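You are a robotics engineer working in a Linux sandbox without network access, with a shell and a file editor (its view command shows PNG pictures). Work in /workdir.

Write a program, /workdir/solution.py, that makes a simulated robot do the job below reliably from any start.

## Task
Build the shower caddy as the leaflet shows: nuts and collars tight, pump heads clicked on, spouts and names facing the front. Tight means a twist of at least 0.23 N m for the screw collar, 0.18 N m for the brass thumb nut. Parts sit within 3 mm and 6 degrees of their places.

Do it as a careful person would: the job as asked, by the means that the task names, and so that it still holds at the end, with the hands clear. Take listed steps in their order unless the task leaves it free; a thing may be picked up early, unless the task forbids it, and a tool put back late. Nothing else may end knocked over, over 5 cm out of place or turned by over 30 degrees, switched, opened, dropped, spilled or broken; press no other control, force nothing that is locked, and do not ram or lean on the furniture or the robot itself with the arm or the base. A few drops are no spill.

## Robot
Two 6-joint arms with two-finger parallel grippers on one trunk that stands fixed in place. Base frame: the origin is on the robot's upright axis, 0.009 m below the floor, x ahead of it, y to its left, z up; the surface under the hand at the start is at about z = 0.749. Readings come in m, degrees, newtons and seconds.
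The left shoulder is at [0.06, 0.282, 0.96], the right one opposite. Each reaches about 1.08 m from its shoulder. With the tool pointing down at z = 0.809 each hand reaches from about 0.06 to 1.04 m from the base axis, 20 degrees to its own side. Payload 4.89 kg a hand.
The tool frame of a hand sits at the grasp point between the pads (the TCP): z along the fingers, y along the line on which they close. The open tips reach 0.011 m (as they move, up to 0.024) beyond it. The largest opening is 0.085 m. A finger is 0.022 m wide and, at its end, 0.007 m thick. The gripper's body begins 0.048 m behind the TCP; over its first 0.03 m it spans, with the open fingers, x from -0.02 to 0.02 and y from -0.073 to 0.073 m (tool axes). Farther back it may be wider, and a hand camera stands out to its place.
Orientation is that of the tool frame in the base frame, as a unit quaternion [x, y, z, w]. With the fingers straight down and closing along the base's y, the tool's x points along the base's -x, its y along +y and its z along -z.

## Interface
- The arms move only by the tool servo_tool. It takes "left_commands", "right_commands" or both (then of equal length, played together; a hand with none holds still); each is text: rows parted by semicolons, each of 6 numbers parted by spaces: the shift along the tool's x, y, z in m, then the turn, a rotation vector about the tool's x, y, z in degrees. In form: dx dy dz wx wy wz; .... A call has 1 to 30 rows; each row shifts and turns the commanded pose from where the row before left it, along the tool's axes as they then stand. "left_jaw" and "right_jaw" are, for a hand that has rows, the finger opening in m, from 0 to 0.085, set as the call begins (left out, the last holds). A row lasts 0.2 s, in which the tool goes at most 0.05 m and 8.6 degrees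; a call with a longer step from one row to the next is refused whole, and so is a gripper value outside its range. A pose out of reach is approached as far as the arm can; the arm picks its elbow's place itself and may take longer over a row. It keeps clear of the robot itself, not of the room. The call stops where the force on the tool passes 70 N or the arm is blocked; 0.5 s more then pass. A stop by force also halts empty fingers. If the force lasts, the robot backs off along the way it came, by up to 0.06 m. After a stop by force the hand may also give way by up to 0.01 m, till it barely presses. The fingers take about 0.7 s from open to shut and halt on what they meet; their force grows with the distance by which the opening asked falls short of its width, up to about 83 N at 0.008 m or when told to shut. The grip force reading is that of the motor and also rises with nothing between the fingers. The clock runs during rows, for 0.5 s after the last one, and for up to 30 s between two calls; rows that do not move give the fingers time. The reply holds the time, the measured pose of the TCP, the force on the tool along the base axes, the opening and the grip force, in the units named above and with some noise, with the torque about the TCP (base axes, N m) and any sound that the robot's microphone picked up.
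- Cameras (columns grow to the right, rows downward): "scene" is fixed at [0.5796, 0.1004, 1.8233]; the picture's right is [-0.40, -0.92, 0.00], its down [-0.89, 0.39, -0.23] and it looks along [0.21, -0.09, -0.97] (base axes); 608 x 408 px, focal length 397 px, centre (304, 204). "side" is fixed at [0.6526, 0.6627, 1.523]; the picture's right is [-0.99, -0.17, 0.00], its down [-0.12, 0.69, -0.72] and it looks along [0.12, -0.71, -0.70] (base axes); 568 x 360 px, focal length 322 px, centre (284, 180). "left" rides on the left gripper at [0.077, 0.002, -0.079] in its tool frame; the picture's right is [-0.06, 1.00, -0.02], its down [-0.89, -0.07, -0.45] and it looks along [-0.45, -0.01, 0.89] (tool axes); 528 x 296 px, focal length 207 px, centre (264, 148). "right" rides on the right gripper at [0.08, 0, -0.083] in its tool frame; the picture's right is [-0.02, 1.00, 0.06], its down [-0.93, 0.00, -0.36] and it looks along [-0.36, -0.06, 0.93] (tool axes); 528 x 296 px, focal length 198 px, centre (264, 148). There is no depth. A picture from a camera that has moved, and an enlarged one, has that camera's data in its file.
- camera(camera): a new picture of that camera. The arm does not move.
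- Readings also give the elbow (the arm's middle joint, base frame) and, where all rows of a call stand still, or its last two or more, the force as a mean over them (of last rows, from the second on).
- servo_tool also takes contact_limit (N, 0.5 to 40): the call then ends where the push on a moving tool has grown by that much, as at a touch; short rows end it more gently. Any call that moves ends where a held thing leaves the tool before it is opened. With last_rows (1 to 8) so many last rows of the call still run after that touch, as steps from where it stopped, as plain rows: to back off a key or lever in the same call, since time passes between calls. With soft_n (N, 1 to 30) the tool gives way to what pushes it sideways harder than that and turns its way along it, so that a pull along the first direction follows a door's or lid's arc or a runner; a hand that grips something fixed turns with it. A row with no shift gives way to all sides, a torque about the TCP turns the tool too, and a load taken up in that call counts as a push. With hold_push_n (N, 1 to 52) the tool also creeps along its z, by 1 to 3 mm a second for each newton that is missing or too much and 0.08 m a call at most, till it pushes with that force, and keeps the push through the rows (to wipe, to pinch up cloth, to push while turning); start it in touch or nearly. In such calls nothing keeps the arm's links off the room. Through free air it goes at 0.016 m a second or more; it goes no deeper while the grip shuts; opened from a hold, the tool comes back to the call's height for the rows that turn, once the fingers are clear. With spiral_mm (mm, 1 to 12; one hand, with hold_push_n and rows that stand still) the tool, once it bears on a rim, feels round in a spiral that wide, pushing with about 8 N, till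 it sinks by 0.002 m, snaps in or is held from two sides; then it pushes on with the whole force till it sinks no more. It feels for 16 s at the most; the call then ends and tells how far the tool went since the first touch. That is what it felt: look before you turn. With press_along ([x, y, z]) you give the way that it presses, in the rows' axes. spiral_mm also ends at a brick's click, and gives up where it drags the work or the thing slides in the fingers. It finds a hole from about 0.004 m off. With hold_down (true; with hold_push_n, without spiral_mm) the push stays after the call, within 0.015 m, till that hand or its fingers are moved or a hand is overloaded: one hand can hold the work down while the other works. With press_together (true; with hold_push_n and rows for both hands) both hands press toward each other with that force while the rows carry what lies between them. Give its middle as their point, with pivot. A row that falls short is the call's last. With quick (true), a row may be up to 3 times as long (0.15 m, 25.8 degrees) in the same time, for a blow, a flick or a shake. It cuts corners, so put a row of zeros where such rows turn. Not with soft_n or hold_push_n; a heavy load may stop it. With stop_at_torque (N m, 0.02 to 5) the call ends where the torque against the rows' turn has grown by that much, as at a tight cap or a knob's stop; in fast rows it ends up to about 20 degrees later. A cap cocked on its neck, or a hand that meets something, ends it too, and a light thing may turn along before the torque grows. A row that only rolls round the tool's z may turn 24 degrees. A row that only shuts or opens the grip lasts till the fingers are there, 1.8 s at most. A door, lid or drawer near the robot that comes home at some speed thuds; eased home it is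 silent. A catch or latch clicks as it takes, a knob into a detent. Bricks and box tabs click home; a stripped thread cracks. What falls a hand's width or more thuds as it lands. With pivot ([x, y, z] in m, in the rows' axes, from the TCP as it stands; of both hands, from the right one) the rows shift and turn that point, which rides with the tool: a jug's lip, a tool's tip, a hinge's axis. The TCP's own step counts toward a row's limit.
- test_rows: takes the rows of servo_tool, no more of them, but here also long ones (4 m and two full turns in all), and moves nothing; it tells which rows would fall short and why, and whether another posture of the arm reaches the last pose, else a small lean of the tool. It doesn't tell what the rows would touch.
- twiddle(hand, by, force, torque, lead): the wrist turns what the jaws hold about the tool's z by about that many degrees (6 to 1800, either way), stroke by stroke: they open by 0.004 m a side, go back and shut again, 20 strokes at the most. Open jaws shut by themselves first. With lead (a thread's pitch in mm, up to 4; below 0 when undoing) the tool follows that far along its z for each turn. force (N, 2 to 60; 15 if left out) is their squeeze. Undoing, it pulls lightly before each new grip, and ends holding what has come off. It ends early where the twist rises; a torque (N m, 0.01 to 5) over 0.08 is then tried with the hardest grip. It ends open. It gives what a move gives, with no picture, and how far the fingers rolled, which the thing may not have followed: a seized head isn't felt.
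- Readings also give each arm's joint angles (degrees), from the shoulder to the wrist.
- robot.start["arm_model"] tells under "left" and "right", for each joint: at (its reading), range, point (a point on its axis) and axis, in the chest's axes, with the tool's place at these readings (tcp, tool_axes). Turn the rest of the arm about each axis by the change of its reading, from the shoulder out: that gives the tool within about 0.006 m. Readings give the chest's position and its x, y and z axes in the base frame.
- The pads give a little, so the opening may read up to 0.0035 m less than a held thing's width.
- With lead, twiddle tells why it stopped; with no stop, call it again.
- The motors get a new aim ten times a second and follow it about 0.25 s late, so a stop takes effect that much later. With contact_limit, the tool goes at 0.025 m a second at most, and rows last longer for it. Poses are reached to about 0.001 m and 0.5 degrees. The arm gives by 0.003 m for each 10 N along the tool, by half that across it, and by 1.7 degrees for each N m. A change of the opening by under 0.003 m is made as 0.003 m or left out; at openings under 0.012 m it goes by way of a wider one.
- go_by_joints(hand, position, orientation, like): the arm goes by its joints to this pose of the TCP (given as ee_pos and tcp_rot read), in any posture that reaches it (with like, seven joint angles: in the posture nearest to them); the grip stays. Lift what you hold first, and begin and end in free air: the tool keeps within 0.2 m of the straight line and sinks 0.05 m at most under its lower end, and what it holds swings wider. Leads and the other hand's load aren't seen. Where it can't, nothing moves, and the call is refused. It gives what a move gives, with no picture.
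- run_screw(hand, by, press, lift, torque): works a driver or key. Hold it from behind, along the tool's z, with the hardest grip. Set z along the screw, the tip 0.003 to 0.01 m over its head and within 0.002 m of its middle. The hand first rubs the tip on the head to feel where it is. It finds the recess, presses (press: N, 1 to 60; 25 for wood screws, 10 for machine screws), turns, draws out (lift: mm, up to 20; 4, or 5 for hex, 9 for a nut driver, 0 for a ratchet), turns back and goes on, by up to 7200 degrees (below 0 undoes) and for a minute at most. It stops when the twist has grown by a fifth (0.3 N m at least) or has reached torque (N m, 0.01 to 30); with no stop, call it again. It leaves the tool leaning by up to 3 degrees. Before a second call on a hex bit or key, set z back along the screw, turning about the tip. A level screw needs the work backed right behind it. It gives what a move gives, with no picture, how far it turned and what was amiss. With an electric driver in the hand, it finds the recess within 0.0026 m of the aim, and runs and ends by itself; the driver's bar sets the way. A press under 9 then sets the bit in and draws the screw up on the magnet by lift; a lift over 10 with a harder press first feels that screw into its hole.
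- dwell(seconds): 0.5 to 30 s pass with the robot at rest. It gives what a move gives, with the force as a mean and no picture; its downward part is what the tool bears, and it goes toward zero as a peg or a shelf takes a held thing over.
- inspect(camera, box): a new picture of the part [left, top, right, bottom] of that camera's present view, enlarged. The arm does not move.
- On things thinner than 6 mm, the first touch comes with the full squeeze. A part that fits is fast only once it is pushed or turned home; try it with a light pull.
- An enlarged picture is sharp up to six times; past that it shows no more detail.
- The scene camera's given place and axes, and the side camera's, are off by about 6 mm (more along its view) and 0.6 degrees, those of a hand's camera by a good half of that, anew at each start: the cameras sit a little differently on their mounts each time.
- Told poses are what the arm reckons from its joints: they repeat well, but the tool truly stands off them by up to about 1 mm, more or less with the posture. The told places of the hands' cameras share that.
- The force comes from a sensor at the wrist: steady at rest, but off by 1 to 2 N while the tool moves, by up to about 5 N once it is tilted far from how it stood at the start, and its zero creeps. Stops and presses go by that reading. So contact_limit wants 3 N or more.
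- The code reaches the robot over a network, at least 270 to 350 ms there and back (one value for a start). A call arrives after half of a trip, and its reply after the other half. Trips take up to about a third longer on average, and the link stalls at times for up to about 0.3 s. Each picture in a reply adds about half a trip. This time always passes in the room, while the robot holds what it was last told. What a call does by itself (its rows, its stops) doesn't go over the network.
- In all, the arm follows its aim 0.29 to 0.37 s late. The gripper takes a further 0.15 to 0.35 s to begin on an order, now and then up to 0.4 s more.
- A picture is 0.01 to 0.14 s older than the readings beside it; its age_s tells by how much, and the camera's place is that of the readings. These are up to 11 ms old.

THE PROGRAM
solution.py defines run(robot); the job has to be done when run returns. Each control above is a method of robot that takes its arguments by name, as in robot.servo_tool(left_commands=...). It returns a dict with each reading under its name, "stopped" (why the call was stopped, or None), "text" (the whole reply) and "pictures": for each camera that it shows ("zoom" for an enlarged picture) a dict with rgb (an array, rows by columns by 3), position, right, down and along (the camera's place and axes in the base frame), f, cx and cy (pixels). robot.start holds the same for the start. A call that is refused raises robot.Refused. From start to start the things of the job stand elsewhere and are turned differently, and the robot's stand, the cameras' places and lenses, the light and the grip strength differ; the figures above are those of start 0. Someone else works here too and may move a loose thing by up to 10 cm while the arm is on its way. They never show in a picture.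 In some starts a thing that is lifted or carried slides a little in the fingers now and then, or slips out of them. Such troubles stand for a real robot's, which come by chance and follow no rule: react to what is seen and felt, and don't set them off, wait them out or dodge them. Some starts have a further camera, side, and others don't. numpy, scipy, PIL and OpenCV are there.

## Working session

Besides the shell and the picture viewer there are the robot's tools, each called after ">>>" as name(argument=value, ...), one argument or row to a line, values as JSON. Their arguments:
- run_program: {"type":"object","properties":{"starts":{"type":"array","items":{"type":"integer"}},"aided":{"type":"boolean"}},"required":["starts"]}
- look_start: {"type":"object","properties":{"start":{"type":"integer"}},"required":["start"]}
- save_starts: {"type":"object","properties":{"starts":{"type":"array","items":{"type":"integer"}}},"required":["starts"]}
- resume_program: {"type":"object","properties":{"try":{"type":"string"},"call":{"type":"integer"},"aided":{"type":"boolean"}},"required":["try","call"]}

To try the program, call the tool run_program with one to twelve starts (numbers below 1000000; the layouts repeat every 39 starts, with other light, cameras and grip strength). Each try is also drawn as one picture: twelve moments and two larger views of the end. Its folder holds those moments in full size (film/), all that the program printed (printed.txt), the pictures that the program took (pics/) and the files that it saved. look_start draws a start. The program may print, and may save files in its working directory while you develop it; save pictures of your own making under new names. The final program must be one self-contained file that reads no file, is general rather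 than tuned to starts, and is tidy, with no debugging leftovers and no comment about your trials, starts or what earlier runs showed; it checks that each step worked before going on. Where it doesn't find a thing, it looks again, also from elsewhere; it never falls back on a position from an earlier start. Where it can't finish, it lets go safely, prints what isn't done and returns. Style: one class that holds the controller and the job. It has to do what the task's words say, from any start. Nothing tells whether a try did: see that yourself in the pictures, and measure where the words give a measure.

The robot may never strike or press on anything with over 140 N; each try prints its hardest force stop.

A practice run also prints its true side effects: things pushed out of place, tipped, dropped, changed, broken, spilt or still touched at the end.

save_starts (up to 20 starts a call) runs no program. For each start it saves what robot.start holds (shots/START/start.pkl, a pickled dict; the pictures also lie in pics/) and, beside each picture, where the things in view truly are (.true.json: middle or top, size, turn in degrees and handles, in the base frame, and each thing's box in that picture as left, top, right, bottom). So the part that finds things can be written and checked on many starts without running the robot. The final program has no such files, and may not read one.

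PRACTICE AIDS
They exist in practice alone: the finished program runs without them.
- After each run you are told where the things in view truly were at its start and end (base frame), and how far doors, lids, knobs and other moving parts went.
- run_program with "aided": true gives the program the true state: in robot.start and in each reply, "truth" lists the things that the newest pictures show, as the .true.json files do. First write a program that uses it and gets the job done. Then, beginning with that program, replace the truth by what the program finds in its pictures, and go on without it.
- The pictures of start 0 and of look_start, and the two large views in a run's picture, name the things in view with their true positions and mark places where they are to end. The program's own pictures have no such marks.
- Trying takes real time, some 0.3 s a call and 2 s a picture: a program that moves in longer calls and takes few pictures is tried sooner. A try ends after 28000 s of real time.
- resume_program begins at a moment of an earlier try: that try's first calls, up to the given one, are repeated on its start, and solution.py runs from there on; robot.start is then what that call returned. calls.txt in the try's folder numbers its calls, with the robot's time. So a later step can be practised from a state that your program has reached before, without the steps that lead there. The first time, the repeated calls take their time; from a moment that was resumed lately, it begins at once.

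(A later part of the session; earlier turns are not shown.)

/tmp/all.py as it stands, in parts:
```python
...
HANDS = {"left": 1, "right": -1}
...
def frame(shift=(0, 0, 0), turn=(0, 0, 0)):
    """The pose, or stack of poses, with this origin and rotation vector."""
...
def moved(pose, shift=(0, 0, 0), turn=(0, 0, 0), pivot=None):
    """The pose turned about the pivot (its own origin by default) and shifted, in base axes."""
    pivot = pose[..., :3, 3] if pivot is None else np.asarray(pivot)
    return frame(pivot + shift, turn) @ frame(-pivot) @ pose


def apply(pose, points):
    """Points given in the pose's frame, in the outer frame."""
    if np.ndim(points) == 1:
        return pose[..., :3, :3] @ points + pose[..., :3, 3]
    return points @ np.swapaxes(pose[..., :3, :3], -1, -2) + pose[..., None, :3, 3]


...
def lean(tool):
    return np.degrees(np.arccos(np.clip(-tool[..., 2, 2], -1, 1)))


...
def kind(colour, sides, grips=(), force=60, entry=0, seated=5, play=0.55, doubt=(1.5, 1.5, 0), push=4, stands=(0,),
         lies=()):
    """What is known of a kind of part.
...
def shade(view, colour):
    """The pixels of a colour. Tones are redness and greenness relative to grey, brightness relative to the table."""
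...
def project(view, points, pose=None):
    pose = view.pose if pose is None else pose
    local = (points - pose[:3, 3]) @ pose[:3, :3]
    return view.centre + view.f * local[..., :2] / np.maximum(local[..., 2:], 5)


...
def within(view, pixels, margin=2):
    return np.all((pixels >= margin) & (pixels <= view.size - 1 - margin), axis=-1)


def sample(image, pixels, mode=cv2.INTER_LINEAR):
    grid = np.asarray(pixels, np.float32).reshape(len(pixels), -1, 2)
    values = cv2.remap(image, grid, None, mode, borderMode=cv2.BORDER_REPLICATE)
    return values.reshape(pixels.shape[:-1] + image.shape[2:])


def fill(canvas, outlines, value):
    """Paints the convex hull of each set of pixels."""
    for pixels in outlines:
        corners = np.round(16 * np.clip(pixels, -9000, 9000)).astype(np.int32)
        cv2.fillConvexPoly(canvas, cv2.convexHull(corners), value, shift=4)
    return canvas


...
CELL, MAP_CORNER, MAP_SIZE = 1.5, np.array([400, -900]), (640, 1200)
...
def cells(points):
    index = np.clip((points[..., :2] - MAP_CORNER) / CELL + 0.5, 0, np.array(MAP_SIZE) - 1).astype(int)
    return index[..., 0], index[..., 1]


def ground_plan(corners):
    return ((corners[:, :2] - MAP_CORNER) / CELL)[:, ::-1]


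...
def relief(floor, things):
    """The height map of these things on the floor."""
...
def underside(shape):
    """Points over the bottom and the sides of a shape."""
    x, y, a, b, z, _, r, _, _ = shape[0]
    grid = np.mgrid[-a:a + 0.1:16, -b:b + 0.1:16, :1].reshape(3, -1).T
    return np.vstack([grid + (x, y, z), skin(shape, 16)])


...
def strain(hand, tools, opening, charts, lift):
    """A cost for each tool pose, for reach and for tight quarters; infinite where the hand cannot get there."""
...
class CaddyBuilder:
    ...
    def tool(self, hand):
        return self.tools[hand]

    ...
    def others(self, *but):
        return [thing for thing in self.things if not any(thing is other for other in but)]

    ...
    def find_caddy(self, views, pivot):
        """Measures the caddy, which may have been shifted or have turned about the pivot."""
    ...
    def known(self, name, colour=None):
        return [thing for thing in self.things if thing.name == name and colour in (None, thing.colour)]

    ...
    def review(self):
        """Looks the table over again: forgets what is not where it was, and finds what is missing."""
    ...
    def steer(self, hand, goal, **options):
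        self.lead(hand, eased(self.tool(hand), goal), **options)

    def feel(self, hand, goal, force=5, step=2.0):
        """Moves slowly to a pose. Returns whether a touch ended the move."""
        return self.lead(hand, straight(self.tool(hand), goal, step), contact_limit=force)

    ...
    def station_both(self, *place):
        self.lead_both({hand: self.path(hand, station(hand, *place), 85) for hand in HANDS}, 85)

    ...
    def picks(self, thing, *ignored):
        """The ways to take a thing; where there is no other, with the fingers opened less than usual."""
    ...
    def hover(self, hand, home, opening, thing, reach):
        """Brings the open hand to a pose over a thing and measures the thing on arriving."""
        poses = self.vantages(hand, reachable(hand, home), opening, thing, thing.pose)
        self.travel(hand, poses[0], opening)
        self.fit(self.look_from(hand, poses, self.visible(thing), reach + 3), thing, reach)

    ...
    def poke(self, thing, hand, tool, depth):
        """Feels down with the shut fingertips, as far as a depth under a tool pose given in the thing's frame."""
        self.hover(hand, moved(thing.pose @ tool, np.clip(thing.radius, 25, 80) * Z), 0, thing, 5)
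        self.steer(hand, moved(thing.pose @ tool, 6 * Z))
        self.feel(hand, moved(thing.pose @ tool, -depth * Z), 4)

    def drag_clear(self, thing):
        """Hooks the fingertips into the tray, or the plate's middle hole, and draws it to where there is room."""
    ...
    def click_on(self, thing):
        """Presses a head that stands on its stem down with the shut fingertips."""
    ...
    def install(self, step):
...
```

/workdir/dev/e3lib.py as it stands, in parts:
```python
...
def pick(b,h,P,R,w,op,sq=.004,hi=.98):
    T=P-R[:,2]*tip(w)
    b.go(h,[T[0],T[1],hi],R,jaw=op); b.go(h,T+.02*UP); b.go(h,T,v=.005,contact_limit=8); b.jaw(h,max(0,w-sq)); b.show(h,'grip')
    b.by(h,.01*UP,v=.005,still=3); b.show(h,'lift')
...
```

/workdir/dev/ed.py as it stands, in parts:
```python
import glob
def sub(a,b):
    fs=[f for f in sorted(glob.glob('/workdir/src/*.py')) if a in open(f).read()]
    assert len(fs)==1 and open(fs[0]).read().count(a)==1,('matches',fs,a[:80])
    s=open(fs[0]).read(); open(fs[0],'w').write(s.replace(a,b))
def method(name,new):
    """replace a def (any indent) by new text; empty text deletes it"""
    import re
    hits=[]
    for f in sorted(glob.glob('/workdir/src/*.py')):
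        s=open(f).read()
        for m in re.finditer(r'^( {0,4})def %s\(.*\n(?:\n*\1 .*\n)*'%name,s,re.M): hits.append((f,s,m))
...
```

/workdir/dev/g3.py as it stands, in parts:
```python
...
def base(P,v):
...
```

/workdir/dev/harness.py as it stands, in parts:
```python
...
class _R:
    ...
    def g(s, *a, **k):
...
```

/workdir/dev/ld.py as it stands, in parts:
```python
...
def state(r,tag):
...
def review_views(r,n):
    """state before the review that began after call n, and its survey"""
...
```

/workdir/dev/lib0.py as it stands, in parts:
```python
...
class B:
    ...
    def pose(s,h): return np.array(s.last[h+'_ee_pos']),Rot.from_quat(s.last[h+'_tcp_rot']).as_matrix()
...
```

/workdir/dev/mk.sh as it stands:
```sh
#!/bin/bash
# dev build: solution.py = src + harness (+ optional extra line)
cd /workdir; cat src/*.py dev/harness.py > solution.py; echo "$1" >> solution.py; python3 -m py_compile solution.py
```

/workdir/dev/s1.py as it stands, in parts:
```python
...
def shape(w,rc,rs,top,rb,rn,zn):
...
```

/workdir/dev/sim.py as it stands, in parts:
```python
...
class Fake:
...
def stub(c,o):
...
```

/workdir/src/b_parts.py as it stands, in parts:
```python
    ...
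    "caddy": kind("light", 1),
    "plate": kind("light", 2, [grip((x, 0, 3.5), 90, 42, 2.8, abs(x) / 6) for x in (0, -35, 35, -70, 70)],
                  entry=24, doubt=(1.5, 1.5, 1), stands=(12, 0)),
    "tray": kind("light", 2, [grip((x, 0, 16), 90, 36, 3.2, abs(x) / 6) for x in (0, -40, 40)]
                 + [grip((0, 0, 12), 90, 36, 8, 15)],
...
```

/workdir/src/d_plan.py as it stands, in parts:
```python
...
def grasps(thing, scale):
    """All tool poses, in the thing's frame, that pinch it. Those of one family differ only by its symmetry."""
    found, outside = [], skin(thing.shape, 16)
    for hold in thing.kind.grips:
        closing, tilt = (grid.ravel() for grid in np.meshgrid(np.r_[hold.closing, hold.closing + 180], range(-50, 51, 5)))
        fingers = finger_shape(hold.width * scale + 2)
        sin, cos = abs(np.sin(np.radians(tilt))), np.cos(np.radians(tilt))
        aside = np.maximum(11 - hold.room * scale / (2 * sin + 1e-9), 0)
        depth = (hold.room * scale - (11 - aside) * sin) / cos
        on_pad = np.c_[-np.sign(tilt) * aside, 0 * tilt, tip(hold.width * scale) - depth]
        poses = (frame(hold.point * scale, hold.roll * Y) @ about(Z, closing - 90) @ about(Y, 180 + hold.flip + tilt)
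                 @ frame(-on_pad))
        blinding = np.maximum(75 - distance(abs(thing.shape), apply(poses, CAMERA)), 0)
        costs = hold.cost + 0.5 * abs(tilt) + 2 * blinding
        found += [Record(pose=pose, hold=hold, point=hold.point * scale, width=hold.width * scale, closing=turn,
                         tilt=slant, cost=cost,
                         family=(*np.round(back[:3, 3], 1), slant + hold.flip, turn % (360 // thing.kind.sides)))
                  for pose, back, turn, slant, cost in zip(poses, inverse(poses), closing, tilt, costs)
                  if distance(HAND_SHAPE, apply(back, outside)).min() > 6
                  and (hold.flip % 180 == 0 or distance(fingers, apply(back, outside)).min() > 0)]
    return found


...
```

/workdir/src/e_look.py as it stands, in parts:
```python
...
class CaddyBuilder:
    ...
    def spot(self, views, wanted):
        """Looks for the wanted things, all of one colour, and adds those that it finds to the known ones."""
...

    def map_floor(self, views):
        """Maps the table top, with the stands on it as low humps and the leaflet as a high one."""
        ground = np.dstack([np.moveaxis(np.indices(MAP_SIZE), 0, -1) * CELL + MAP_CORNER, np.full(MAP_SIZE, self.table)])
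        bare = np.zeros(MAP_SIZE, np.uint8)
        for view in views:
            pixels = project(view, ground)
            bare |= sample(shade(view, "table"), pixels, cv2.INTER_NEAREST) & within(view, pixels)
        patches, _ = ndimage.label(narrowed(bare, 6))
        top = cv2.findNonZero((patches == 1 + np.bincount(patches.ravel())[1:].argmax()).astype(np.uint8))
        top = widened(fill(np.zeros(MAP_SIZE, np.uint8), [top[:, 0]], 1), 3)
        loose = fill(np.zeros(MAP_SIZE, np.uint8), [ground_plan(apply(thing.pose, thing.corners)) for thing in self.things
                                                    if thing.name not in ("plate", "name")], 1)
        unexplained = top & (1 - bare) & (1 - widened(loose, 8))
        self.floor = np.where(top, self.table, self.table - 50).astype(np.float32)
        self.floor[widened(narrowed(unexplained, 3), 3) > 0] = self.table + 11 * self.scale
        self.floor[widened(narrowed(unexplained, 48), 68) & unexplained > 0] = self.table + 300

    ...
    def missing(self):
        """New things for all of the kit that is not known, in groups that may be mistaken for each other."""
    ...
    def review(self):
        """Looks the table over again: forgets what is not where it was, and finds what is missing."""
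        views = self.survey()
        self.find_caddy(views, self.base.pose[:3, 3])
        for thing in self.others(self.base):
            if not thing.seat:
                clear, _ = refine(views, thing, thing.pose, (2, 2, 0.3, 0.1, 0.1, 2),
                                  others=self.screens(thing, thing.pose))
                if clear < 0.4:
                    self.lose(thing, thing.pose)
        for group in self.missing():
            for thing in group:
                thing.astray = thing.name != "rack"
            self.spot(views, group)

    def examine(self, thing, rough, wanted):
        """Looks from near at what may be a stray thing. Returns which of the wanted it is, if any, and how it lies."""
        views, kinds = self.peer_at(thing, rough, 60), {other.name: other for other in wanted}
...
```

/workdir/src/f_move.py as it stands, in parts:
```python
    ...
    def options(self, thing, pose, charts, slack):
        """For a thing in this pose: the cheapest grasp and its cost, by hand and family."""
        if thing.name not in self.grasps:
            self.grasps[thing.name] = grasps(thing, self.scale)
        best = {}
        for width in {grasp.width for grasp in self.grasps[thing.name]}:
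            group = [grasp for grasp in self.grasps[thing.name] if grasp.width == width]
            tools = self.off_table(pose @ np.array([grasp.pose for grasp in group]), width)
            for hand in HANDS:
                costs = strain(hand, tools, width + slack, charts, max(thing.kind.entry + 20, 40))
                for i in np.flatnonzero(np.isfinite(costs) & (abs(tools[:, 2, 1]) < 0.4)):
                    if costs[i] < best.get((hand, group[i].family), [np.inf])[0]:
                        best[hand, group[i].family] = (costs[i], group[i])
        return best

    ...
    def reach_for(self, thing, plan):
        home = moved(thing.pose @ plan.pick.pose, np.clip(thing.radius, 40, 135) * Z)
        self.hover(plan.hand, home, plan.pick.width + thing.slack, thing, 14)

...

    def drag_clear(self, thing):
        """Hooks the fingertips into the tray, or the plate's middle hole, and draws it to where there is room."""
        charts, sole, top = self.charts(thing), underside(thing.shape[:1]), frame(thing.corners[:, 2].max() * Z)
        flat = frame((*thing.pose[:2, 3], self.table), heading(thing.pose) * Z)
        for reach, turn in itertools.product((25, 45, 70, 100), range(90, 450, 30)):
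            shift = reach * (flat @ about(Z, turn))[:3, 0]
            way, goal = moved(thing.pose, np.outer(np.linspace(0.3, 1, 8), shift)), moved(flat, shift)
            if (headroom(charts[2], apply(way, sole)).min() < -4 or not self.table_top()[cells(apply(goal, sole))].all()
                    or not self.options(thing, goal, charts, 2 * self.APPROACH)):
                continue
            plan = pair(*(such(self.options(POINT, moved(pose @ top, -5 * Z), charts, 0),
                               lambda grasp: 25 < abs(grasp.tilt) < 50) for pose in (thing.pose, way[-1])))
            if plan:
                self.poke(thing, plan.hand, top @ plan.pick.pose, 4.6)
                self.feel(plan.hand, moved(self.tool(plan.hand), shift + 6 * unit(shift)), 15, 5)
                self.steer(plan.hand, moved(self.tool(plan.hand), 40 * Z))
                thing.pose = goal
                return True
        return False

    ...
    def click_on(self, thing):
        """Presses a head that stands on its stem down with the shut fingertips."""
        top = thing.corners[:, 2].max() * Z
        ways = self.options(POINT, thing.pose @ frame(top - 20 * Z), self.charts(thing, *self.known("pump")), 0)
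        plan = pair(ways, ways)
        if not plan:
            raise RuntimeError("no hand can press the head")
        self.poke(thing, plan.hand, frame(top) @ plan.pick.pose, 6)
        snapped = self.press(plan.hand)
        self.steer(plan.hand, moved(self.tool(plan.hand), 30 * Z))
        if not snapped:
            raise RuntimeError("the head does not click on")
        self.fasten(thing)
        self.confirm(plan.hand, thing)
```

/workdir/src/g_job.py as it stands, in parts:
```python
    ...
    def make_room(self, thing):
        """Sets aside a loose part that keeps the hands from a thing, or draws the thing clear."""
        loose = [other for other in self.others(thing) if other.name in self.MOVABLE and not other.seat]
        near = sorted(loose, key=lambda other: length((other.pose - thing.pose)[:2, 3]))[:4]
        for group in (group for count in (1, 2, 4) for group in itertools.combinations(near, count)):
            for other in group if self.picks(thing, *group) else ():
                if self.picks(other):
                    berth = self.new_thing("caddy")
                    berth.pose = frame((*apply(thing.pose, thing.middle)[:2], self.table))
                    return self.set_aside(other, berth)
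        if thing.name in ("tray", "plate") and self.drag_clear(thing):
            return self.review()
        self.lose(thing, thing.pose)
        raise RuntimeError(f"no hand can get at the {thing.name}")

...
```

```bash
cd /workdir/dev; rm -rf src_030; cp -r ../src src_030; cat > p23.py <<'EOF'
from ed import *
method('drag_clear','')
method('poke','')
sub('''        if thing.name in ("tray", "plate") and self.drag_clear(thing):
            return self.review()
''','')
sub('''        self.poke(thing, plan.hand, frame(top) @ plan.pick.pose, 6)
''','''        on_top = frame(top) @ plan.pick.pose
        self.hover(plan.hand, moved(thing.pose @ on_top, 30 * Z), 0, thing, 5)
        self.steer(plan.hand, moved(thing.pose @ on_top, 6 * Z))
        self.feel(plan.hand, moved(thing.pose @ on_top, -6 * Z), 4)
''')
method('grip','''
def grip(point, closing, width, room, cost=0, flip=0, roll=0, slack=np.inf, tilt=50):
    """A pinch at a point, along each closing direction, that may reach `room` past it.

    With flip 180 it comes from below; with roll 90 it closes on the thing's top and bottom. Slack and tilt say how much
    wider the fingers may open and how far they may lean.
    """
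    return Record(point=np.array(point, float), closing=np.atleast_1d(closing), width=width, room=room,
                  cost=cost, flip=flip, roll=roll, slack=slack, tilts=range(-tilt, tilt + 1, 5))
''')
sub('''np.meshgrid(np.r_[hold.closing, hold.closing + 180], range(-50, 51, 5)))''','''np.meshgrid(np.r_[hold.closing, hold.closing + 180], hold.tilts))''')
sub('''for x in (0, -35, 35, -70, 70)],
''','''for x in (0, -35, 35, -70, 70)]
                  + [grip((x, 0, 3.5), 0, 55, 2.8, 200, slack=7.5, tilt=5) for x in (-35, 35)],
''')
sub('''            for hand in HANDS:
                costs = strain(hand, tools, width + slack, charts, max(thing.kind.entry + 20, 40))
''','''            opening = width + min(slack, group[0].hold.slack)
            for hand in HANDS:
                costs = strain(hand, tools, opening, charts, max(thing.kind.entry + 20, 40))
''')
sub('''plan.pick.width + thing.slack, thing, 14)''','''plan.pick.width + min(thing.slack, plan.pick.hold.slack), thing, 14)''')
EOF
python3 p23.py; cat > t16.py <<'EOF'
from sim import *
c=state('030_34','look0164'); t=c.known('plate')[0]; R=c.robot=Fake(c); o=R.out; c.station_both(*c.PARK); stub(c,o); P=t.pose
print(P, c.table)
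print({(k[0],g.tilt,g.closing,g.point[0],round(v),round(g.cost)) for k,(v,g) in c.picks(t).items()})
try: c.install(c.steps[4])
except RuntimeError as e: print(e)
print(o)
c=state('028_19','end'); R=c.robot=Fake(c); o=R.out; stub(c,o)
for h in c.known('head'):
    pk=c.press; c.press=lambda hd:(print(hd,c.tool(hd)[:3,3]-h.pose[:3,3],lean(c.tool(hd))),True)[1]; c.click_on(h)
EOF
python3 t16.py; sed -n 100,123p ../runs/030_start34/log.txt | cut -c1-170; python3 - <<'EOF'
import re
print([l for l in open('/workdir/runs/030_start34/calls.txt')][162:165][0][:100])
EOF
ls ../runs/030_start34
```

```text
[[  0.24  -0.96  -0.16 756.11]
 [  0.97   0.23   0.04 -26.5 ]
 [  0.    -0.16   0.99 736.64]
 [  0.     0.     0.     1.  ]] 735.9365189112727
set()
no hand can get at the plate
[]
left [ 4.06 -1.44 41.27] 14.989633177350367
left [-0.37  0.09 41.62] 25.06775167557651
right [ 1.95  0.44 41.55] 19.9954044469652
 217.7 #112 feel False [-0.4 -0.2  2.3]
 217.7 #112 SEEK True [ 0.3 -0.3  1.3] [-0.  -0.1  0.2]
 219.3 #113   . l 1 left_=0.0293 [ 837.9 -108.3  863.9] F [ 0.1 -2.2  1.8] T 0.22 0.18 0.12 gap 29.7 0 e60 s11
 220.9 #114   . l 3 [ 838.1 -108.2  904. ] F [ 0.1 -1.9  1.2] T 0.2 0.15 0.06 gap 29.7 0 e59 s11
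 223.3 #116   . l 4 [853.1 -50.6 904.4] F [-0.2 -2.1  1.9] T 0.25 0.14 0.13 gap 29.7 0 e65 s7
 223.3 #117 fit bottle pink 0.69 [ 846.  -110.6  742.4] h-104.8 t0.0 moved [ 0.3 -0.3  1.2] [-0.  -0.  -1.1] [115, 117]
 223.3 #117 == STEP plate None [  0.  28. 106.] real 274 cpu 36
 223.3 #117 HOVER plate light [716.5 -28.6 748.6] h70.6 t0.0 right tilt -10 closing 90 270 at [0.  0.  3.3] cost 7
 230.9 #118   . l 28 [ 417.1  596.9 1102. ] F [ 0.  -0.3  0.4] T 0.02 -0.01 0.0 gap 29.7 0 e110 s-46
 237.2 #119   . r 24 right=0.0537 [660.1  -9.1 905.6] F [-0.2  0.4 -0.4] T -0.07 -0.04 -0.01 gap 53.9 0 e84 s-49
 239.5 #121   . r 4 [716.5 -29.2 904.9] F [-0.5  0.4  0.4] T -0.08 -0.07 -0.02 gap 53.9 0 e76 s-52
 239.5 #122 fit plate light 0.95 [716.9 -28.8 749.1] h70.7 t0.0 moved [ 0.4 -0.2  0.6] [ 0. -0.  0.] [122, 120]
 242.6 #123   . r 6 [716.3 -28.7 794.3] F [-0.4 -0.6  0.5] T 0.06 -0.04 -0.01 gap 53.9 0 e80 s-52
 244.7 #124   . r 6 conta=6 [716.7 -28.9 774.2] F [0.1 0.2 0.7] T -0.03 0.03 0.01 gap 53.9 0 e81 s-53
 244.7 #124 feel False [-0.1  0.3  0.1]
 247.1 #125   . r 1 right=0.0313 [716.8 -28.9 774.3] F [0.7 0.1 1. ] T 0.0 0.08 0.02 gap 39.5 84 e81 s-53
 250.1 #126   . r 12 [829.5 -46.1 899.1] F [-0.1  0.4  0.3] T -0.07 -0.02 0.0 gap 31.5 0 e51 s-59 stopped in row 9 (right hand): the held thing left the tool; the command
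 250.1 #126 !!! insert RuntimeError('the plate has slipped out of the fingers')
 251.6 #127   . r 1 right=0.0405 [829.4 -46.1 899.1] F [-0.2  0.   0.8] T -0.02 -0.03 0.0 gap 40.3 0 e51 s-59
 253.2 #128   . r 3 [829.4 -46.3 929.6] F [ 0.3 -0.1  0.3] T 0.0 0.04 -0.02 gap 40.3 0 e49 s-59
 258.4 #129   . l 17 left_=0.085 right=0.085 [ 659.9  170.2 1080.3] F [-0.7  0.3 -0.3] T -0.04 -0.08 0.04 gap 85.1 0 e67 s10
 266.0 #138   . l 12 left_=0.085 right=0.085 [ 779.9  480.3 1050.2] F [-0.2 -0.2 -0.2] T 0.02 -0.04 0.0 gap 85.1 0 e60 s-64
 273.4 #147   . l 11 left_=0.085 right=0.085 [ 520.1  519.6 1099.7] F [0.2 0.  0. ] T -0.01 0.02 -0.03 gap 85.1 0 e101 s-44
 279.9 #156   . l 7 left_=0.085 right=0.085 [ 420.2  599.6 1099.9] F [ 0.  -0.4  0.2] T 0.04 -0.01 0.0 gap 85.1 0 e110 s-46
163 302.4 s servo_tool

calls.txt
film
film.png
log.txt
ov
pics
printed.txt
solution.py
```

```bash
cd /workdir/dev; cat > p24.py <<'EOF'
from ed import *
sub('''    def map_floor(self, views):
        """Maps the table top, with the stands on it as low humps and the leaflet as a high one."""
        ground = np.dstack([np.moveaxis(np.indices(MAP_SIZE), 0, -1) * CELL + MAP_CORNER, np.full(MAP_SIZE, self.table)])
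        bare = np.zeros(MAP_SIZE, np.uint8)
        for view in views:
            pixels = project(view, ground)
            bare |= sample(shade(view, "table"), pixels, cv2.INTER_NEAREST) & within(view, pixels)
''','''    def bare_table(self, views):
        """The cells of the map in which some view shows the table itself."""
        plan = np.moveaxis(np.indices(MAP_SIZE), 0, -1) * CELL + MAP_CORNER
        bare = np.zeros(MAP_SIZE, np.uint8)
        for view in views:
            pixels = project(view, np.dstack([plan, np.full(MAP_SIZE, self.table)]))
            bare |= sample(shade(view, "table"), pixels, cv2.INTER_NEAREST) & within(view, pixels)
        return bare

    def map_floor(self, views):
        """Maps the table top, with the stands on it as low humps and the leaflet as a high one."""
        bare = self.bare_table(views)
''')
sub('''        self.find_caddy(views, self.base.pose[:3, 3])
        for thing in self.others(self.base):
''','''        self.find_caddy(views, self.base.pose[:3, 3])
        self.floor[(self.bare_table(views) > 0) & (self.floor > self.table)] = self.table
        for thing in self.others(self.base):
''')
EOF
python3 p24.py; cat > t16.py <<'EOF'
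from sim import *
c0,vs=review_views('030_34',128)
c=state('030_34','look0164'); t=c.known('plate')[0]; R=c.robot=Fake(c); o=R.out; c.station_both(*c.PARK); stub(c,o); P=t.pose
def pict():
    h=relief(c.floor,c.others(t))-c.table; i,j=cells(t.pose[:3,3]); im=cv2.applyColorMap(np.uint8(np.clip(h*8+40,0,255)),cv2.COLORMAP_JET)
    for p in apply(t.pose,underside(t.shape[:1])): a,b=cells(p); im[a,b]=255
    return cv2.resize(im[i-100:i+100,j-250:j+250][::-1,::-1],None,fx=2,fy=2,interpolation=cv2.INTER_NEAREST)
a=pict(); c.floor[(c.bare_table(vs)>0)&(c.floor>c.table)]=c.table; cv2.imwrite('/workdir/view/a.png',np.vstack([a,pict()]))
print({(k[0],g.tilt,g.closing,g.point[0],round(v),round(g.cost)) for k,(v,g) in c.picks(t).items()})
try: c.install(c.steps[4])
except RuntimeError as e: print(e)
print(o)
EOF
python3 t16.py
```

```text
{('right', np.int64(10), np.int64(90), np.float64(-33.06542014217831), 26, 11), ('left', np.int64(10), np.int64(90), np.float64(33.06542014217831), 28, 11), ('right', np.int64(15), np.int64(90), np.float64(33.06542014217831), 26, 13), ('left', np.int64(15), np.int64(90), np.float64(33.06542014217831), 28, 13), ('left', np.int64(-15), np.int64(270), np.float64(33.06542014217831), 28, 13), ('right', np.int64(-10), np.int64(270), np.float64(-33.06542014217831), 30, 11), ('left', np.int64(10), np.int64(90), np.float64(-33.06542014217831), 28, 11), ('right', np.int64(-15), np.int64(270), np.float64(33.06542014217831), 31, 13), ('left', np.int64(-10), np.int64(270), np.float64(-33.06542014217831), 27, 11), ('right', np.int64(-10), np.int64(270), np.float64(33.06542014217831), 30, 11), ('right', np.int64(10), np.int64(90), np.float64(33.06542014217831), 26, 11), ('left', np.int64(-10), np.int64(270), np.float64(33.06542014217831), 28, 11)}
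['pla:r10(41)']
```

View /workdir/view/a.png

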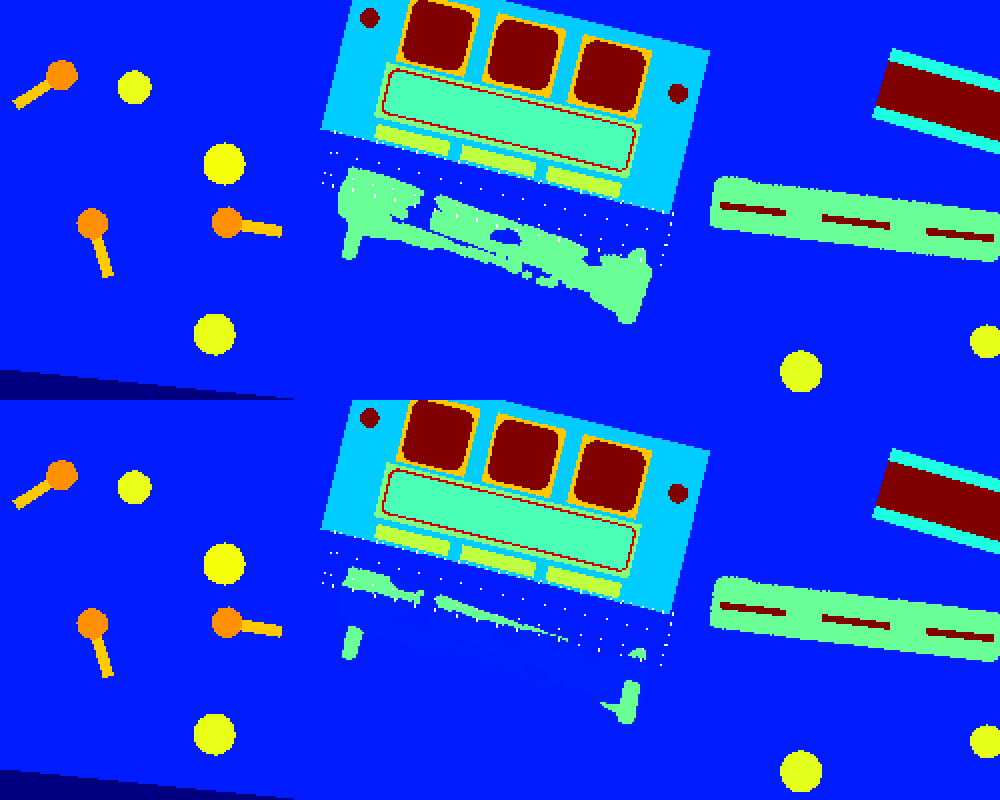

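```bash
cd /workdir/dev; cat > t17.py <<'EOF'
from sim import *
c0,vs=review_views('030_34',128)
c=state('030_34','look0164'); t=c.known('plate')[0]
i,j=cells(t.pose[:3,3]); ims=[]
plan = np.moveaxis(np.indices(MAP_SIZE), 0, -1) * CELL + MAP_CORNER
G=np.dstack([plan, np.full(MAP_SIZE, c.table)])[i-70:i+50,j-120:j+120][::-1,::-1]
n=0
for v in vs:
    p=project(v,G); im=(255*sample(v.light,p)[...,::-1]**.45).clip(0,255).astype('u1')*within(v,p)[...,None]; ims.append(im)
    n=n+(sample(shade(v,'table'),p,cv2.INTER_NEAREST)&within(v,p))
ims.append(cv2.applyColorMap(np.uint8(n*36),cv2.COLORMAP_JET))
cv2.imwrite('/workdir/view/a.png',cv2.resize(np.vstack([np.hstack(ims[:4]),np.hstack(ims[4:])]).astype('u1'),None,fx=1.5,fy=1.5))
EOF
python3 t17.py
```

```text
(no output)
```

View /workdir/view/a.png

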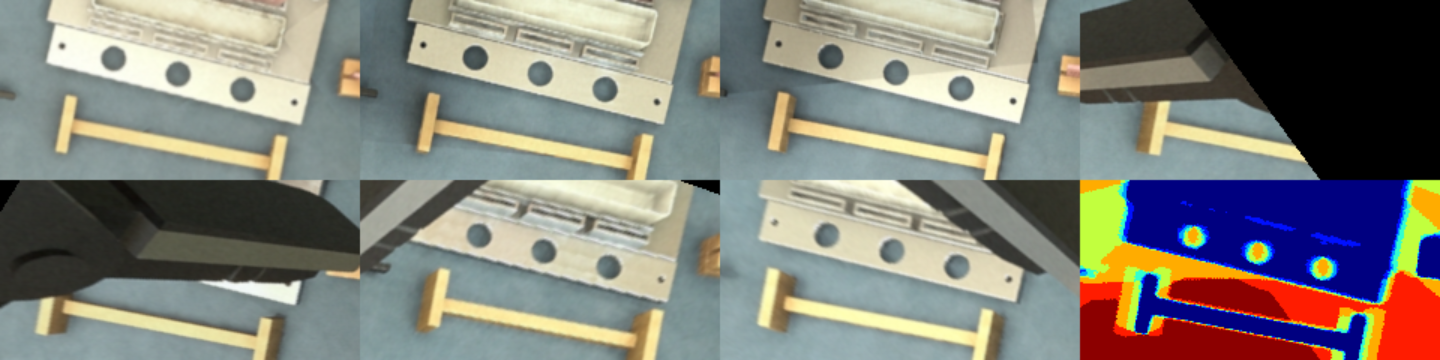

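```bash
cd /workdir/dev; cp src_030/e_look.py ../src/e_look.py; cat > p24.py <<'EOF'
from ed import *
sub('''        loose = fill(np.zeros(MAP_SIZE, np.uint8), [ground_plan(apply(thing.pose, thing.corners)) for thing in self.things
                                                    if thing.name not in ("plate", "name")], 1)
''','''        on_table = [thing for thing in self.things
                    if thing.name not in ("plate", "name") or apply(thing.pose, thing.middle)[2] < self.table + 9]
        loose = fill(0 * bare, [ground_plan(apply(thing.pose, thing.corners)) for thing in on_table], 1)
''')
sub('''                thing.astray = thing.name != "rack"
            self.spot(views, group)
''','''                thing.astray = thing.name != "rack"
            self.spot(views, group)
        if not self.missing():
            self.map_floor(views)
''')
EOF
python3 p24.py; ls ../runs/0{28,30}_start*/ov/{pre,look}* | sed 's/..\/runs\///; s/_start/_/; s/\/ov\//:/; s/.pkl//' | tr '\n' ' '; sed -n 155,248p ../src/e_look.py
```

```text
028_18:look0501 028_18:pre0465 028_19:look0506 028_19:pre0474 028_24:look0142 028_24:look0213 028_24:look0266 028_24:look0319 028_24:pre0106 028_24:pre0181 028_24:pre0234 028_24:pre0287 028_25:look0182 028_25:look0488 028_25:look0744 028_25:look0782 028_25:look0814 028_25:pre0146 028_25:pre0452 028_25:pre0708 028_25:pre0750 028_25:pre0782 028_48:look0526 028_48:pre0490 028_69:look0097 028_69:look0143 028_69:look0278 028_69:look0712 028_69:look0758 028_69:pre0065 028_69:pre0107 028_69:pre0242 028_69:pre0676 028_69:pre0722 030_24:look0228 030_24:look0621 030_24:look0692 030_24:pre0192 030_24:pre0585 030_24:pre0660 030_31:look0412 030_31:look0667 030_31:look0699 030_31:look0731 030_31:pre0376 030_31:pre0634 030_31:pre0667 030_31:pre0699 030_32:look0704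 030_32:pre0668 030_34:look0164 030_34:look0202 030_34:look0240 030_34:pre0128 030_34:pre0166 030_34:pre0204 030_35:look0678 030_35:look0714 030_35:pre0645 030_35:pre0678 030_37:look0655 030_37:look0711 030_37:look0880 030_37:pre0622 030_37:pre0675 030_37:pre0848 030_38:look0078 030_38:look0627 030_38:pre0042 030_38:pre0591     def table_top(self):
        return abs(self.floor - self.table - 24) < 25

    def blobs(self, view, thing):
        """The middle pixel and the half extent of each patch of the thing's colour that nothing known explains."""
        explained = cv2.dilate(self.explained(view, thing.colour), np.ones((7, 7)))
        mask = cv2.morphologyEx(shade(view, thing.colour) & (1 - explained), cv2.MORPH_OPEN, np.ones((3, 3)))
        _, _, stats, middles = cv2.connectedComponentsWithStats(mask)
        top, least = self.table_top(), max(0.15 * np.prod(np.sort(np.ptp(thing.corners, axis=0))[:2]), 40)
        for (_, _, wide, high, area), pixel in zip(stats[1:], middles[1:]):
            point = sight(view, pixel, (self.table + thing.middle[2]) * Z)
            size = pixel_size(view, point)
            if 500 < point[0] < 1170 and top[cells(point)] and least < area * size ** 2 < 40 * thing.radius ** 2 + 9000:
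                yield pixel, max(max(wide, high) * size, thing.astray * np.ptp(thing.corners, axis=0).max()) / 2

    def match(self, view, thing, rest, pixel, reach):
        """The best score and pose of a thing that rests so near a pixel, whichever way it is turned."""
        middle = sight(view, pixel, apply(rest, thing.middle))
        sides = thing.kind.sides * (2 if thing.name == "name" else 1) if rest[2, 2] > 0.9 else 1
        poses = frame(middle * (1, 1, 0)) @ about(Z, np.arange(0, 360 / sides, 10 if sides > 2 else 6)) @ rest
        return sweep(view, thing, poses, np.clip(reach, 15, 200))

    def settle(self, views, thing, pose, reach=6, swing=4, depth=0.25, others=()):
        """Searches one or two views near a pose, then fits the thing to all views. Returns support and pose."""
        turns = [0] if thing.kind.sides == ROUND and abs(pose[2, 2]) > 0.9 else np.linspace(-swing, swing, 3 + swing)
        poses = moved(pose, turn=np.outer(turns, Z), pivot=apply(pose, thing.middle))
        starts = [sweep(view, thing, poses, reach, others=[*view.blockers, *others])[1] for view in views[:2]]
        tilt = 3 if thing.astray or thing.name == "pump" and not thing.seat else 0.1
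        return max((refine(views, thing, start, (3, 3, depth, tilt, tilt, 3), others=others)
                    for start in starts + [pose] * (len(views) > 1)), key=lambda fit: fit[0])

    def lift(self, view, views, thing, pose):
        """Slides a pose along a view's line of sight, and tips it, until all views show the thing best."""
        middle = apply(pose, thing.middle)
        ray = view.pose[:3, 3] - middle
        hinge = unit(np.cross(ray, pose[:3, np.ptp(thing.corners, axis=0).argmax()]))
        tips, heights = np.mgrid[-27:28:3, -3:130 * self.scale:1.5].reshape(2, -1)
        guesses = moved(pose, np.outer(heights, ray / ray[2]), np.outer(tips, hinge), middle)
        borne = self.borne(thing, guesses)
        scores = sum(support(each, seen_edges(each, thing.shape, pose, each.blockers, 6), guesses[borne])
                     for each in views if borne.any()) / len(views) - abs(tips[borne]) / 600
        return guesses[borne][scores.argmax()] if borne.any() else pose

    def borne(self, thing, poses):
        """Whether a thing in each of these poses has something under it and is not sunk in the table."""
        corners, chart = apply(poses, thing.corners), relief(np.minimum(self.floor, self.table + 12), self.things)
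        return (headroom(widened(chart, 10), corners) < 10) & (corners[..., 2].min(-1) > self.table - 5)

    def sightings(self, view, views, things, hints):
        """Rated poses for those patches in a view, or places near the hints, that look most like one of the things."""
        hints = [(project(view, point), reach) for point, reach in hints]
        guesses = [(*self.match(view, thing, rest, pixel, reach), thing) for thing in things
                   for pixel, reach in [*hints, *self.blobs(view, thing)] for rest in self.resting(thing, thing.astray)]
        guesses += [(0.9, lost.pose, thing) for thing in things for lost in self.lost if lost.name == thing.name]
        for score, pose, thing in sorted(guesses, key=lambda guess: -guess[0])[:7 * len(things)]:
            _, pose = self.settle([view], thing, pose)
            sigmas = (3, 3, 0.3, 0.1, 0.1, 3)
            if thing.astray:
                sigmas = (3, 3, 3, 6, 6, 4)
                _, pose = refine(views, thing, self.lift(view, views, thing, pose), sigmas)
            clear, pose = refine(views, thing, pose, sigmas, others=self.screens(thing, pose))
            seen, whole = (len(seen_edges(view, thing.shape, pose, each)) for each in (self.screens(thing, pose), ()))
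            if seen > 0.25 * whole and (not thing.astray or self.borne(thing, pose)):
                yield Record(rating=clear + 0.3 * score, clear=clear, name=thing.name, pose=pose)

    def plausible(self, views, thing, pose, share=0.3):
        """Whether the place is vacant and has the thing's colour."""
        coloured = any(coverage(view, thing, pose, self.screens(thing, pose)) > share for view in views)
        return coloured and not self.taken(thing, pose)

    def spot(self, views, wanted):
        """Looks for the wanted things, all of one colour, and adds those that it finds to the known ones."""
        astray, fits, examined = wanted[0].astray, [], []
        searched = [self.unexplained(view, wanted[0].colour) for view in views] if astray else views
        hints = [(lost.spot, 100) for lost in self.lost] + [(self.base.pose[:3, 3], 170)] if astray else []
        for view in searched:
            fits += self.sightings(view, searched, list({thing.name: thing for thing in wanted}.values()), hints)
            for fit in sorted(fits, key=lambda fit: -fit.rating):
                thing = next((thing for thing in wanted if thing.name == fit.name), None)
                least = (0.35 - 0.1 * astray) if view is searched[-1] else 0.52
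                if not thing or fit.clear < least or not self.plausible(views, thing, fit.pose):
                    continue
                if astray:
                    middle = apply(fit.pose, thing.middle)
                    if len(examined) > 4 or any(length(middle - other) < 12 for other in examined):
                        continue
                    examined.append(middle)
                    thing, fit = self.examine(thing, fit.pose, wanted)
                if thing:
                    thing.pose = fit.pose
                    self.things.append(thing)
                    wanted = [other for other in wanted if other is not thing]
            if not wanted:
                return
```

```bash
cd /workdir/dev; cat > t17.py <<'EOF'
from sim import *
def one(a):
    r,n,m=a; c0,vs=review_views(r,n); c=state(r,'look%04d'%m)
    def pict():
        h=c.floor-c.table; im=cv2.applyColorMap(np.uint8(np.clip(h*8+40,0,255)),cv2.COLORMAP_JET); im[relief(c.floor*0,c.things)>0]//=2
        i,j=cells(np.array([850,0,0])); return im[i-190:i+190:2,j-440:j+440:2][::-1,::-1]
    a=pict(); c.map_floor(vs); return np.vstack([a,pict()])
ims=mp.Pool(2).map(one,[('030_34',128,164),('028_18',465,501),('028_25',452,488),('028_69',676,712),('030_38',591,627),('030_32',668,704)])
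cv2.imwrite('/workdir/view/a.png',np.vstack([np.hstack(ims[:3]),np.hstack(ims[3:])]))
EOF
python3 t17.py; grep -n "CELL\b.*=\|MAP_SIZE =" ../src/d_plan.py | head -3
```

```text
5:CELL, MAP_CORNER, MAP_SIZE = 1.5, np.array([400, -900]), (640, 1200)
```

View /workdir/view/a.png

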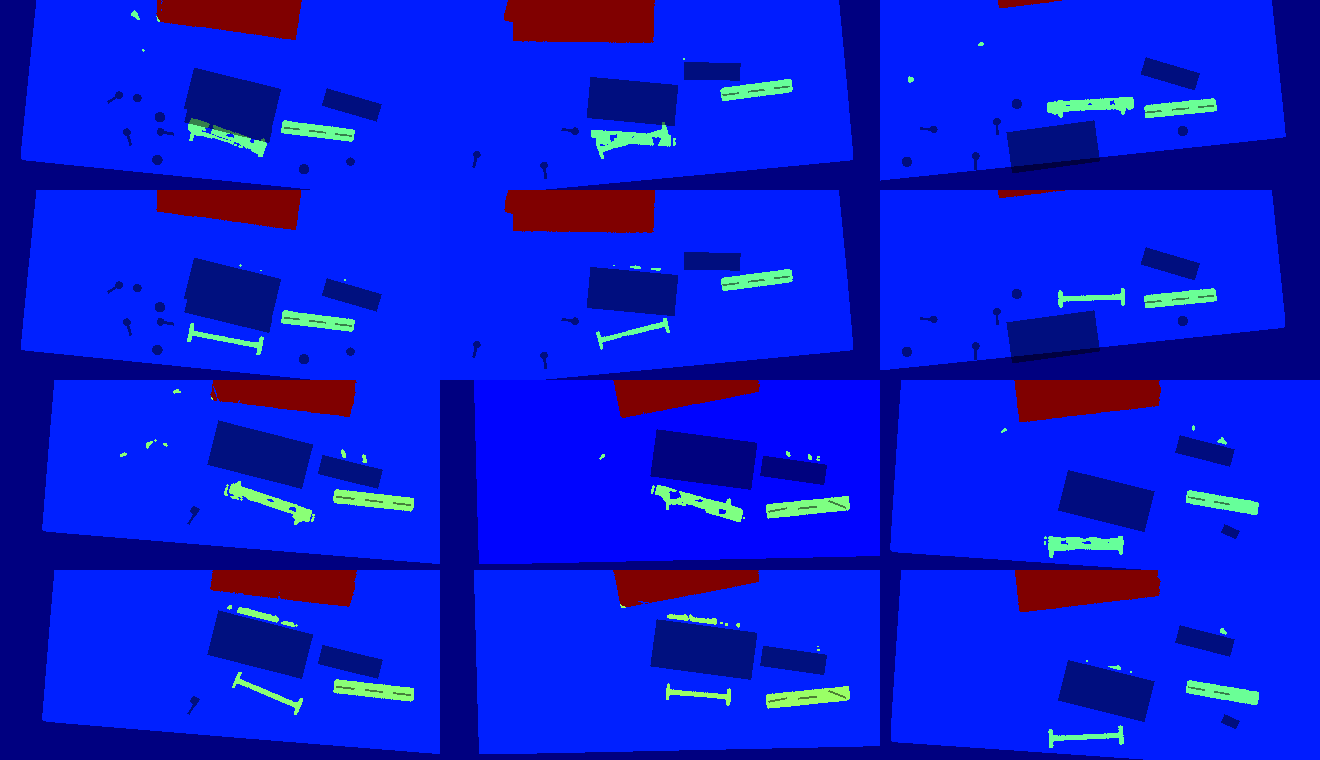

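```bash
cd /workdir/dev
./mk.sh "
def run(robot):
    c = _S.c = CaddyBuilder(_R(robot)); c.first_look(); t = c.known('plate')[0]
    for k in range(2):
        try:
            picks = such(c.picks(t), lambda g: g.hold.slack < 99); stop, plan = c.stopover(t, picks, picks); c.reach_for(t, plan); c.take(t, plan); print('gap', c.gap(plan.hand), plan.pick.width); c.put_down(stop); print('ok')
        except RuntimeError as e: print(e); c.free_hands()
"; python3 sim.py looks/c{24,19}.pkl
```

```text
24 t573 cpu23 (903,-27,-79) (903,-27,-79) tra:r0(14) bot:l-20(11) bot:l-35(20) bot:l-45(29) pla:l45(34) nut:l-10(6) ~l-20/160 nut:r-20(10) ~r-25/130 pum:r-35(18) pum:r-30(15) pum:r-25(14) col:l-20(14) ~l-25/130 col:l-30(19) ~r-30/110 col:r-20(16) ~r-25/120 hea:l-25(13) hea:l-35(24) hea:r-25(13) nam:r0(10) nam:l-15(9) nam:r-10(32) nam:r-5(5) nam:r-20(21)
19 t536 cpu20 (873,24,-89) (873,24,-89) tra:l-5(5) bot:l-10(7) bot:l-20(10) bot:l-30(15) pla:l40(26) nut:l-10(5) ~l0/300 nut:r-10(6) ~r-15/150 pum:r-40(20) pum:r-30(16) pum:r-25(13) col:l-15(12) ~l-20/150 col:l-20(14) ~l-25/130 col:r-20(14) ~r-30/140 hea:l-15(11) hea:l-20(12) hea:r-20(10) nam:r5(10) nam:l-15(8) nam:r-15(17) nam:r-15(17)
```

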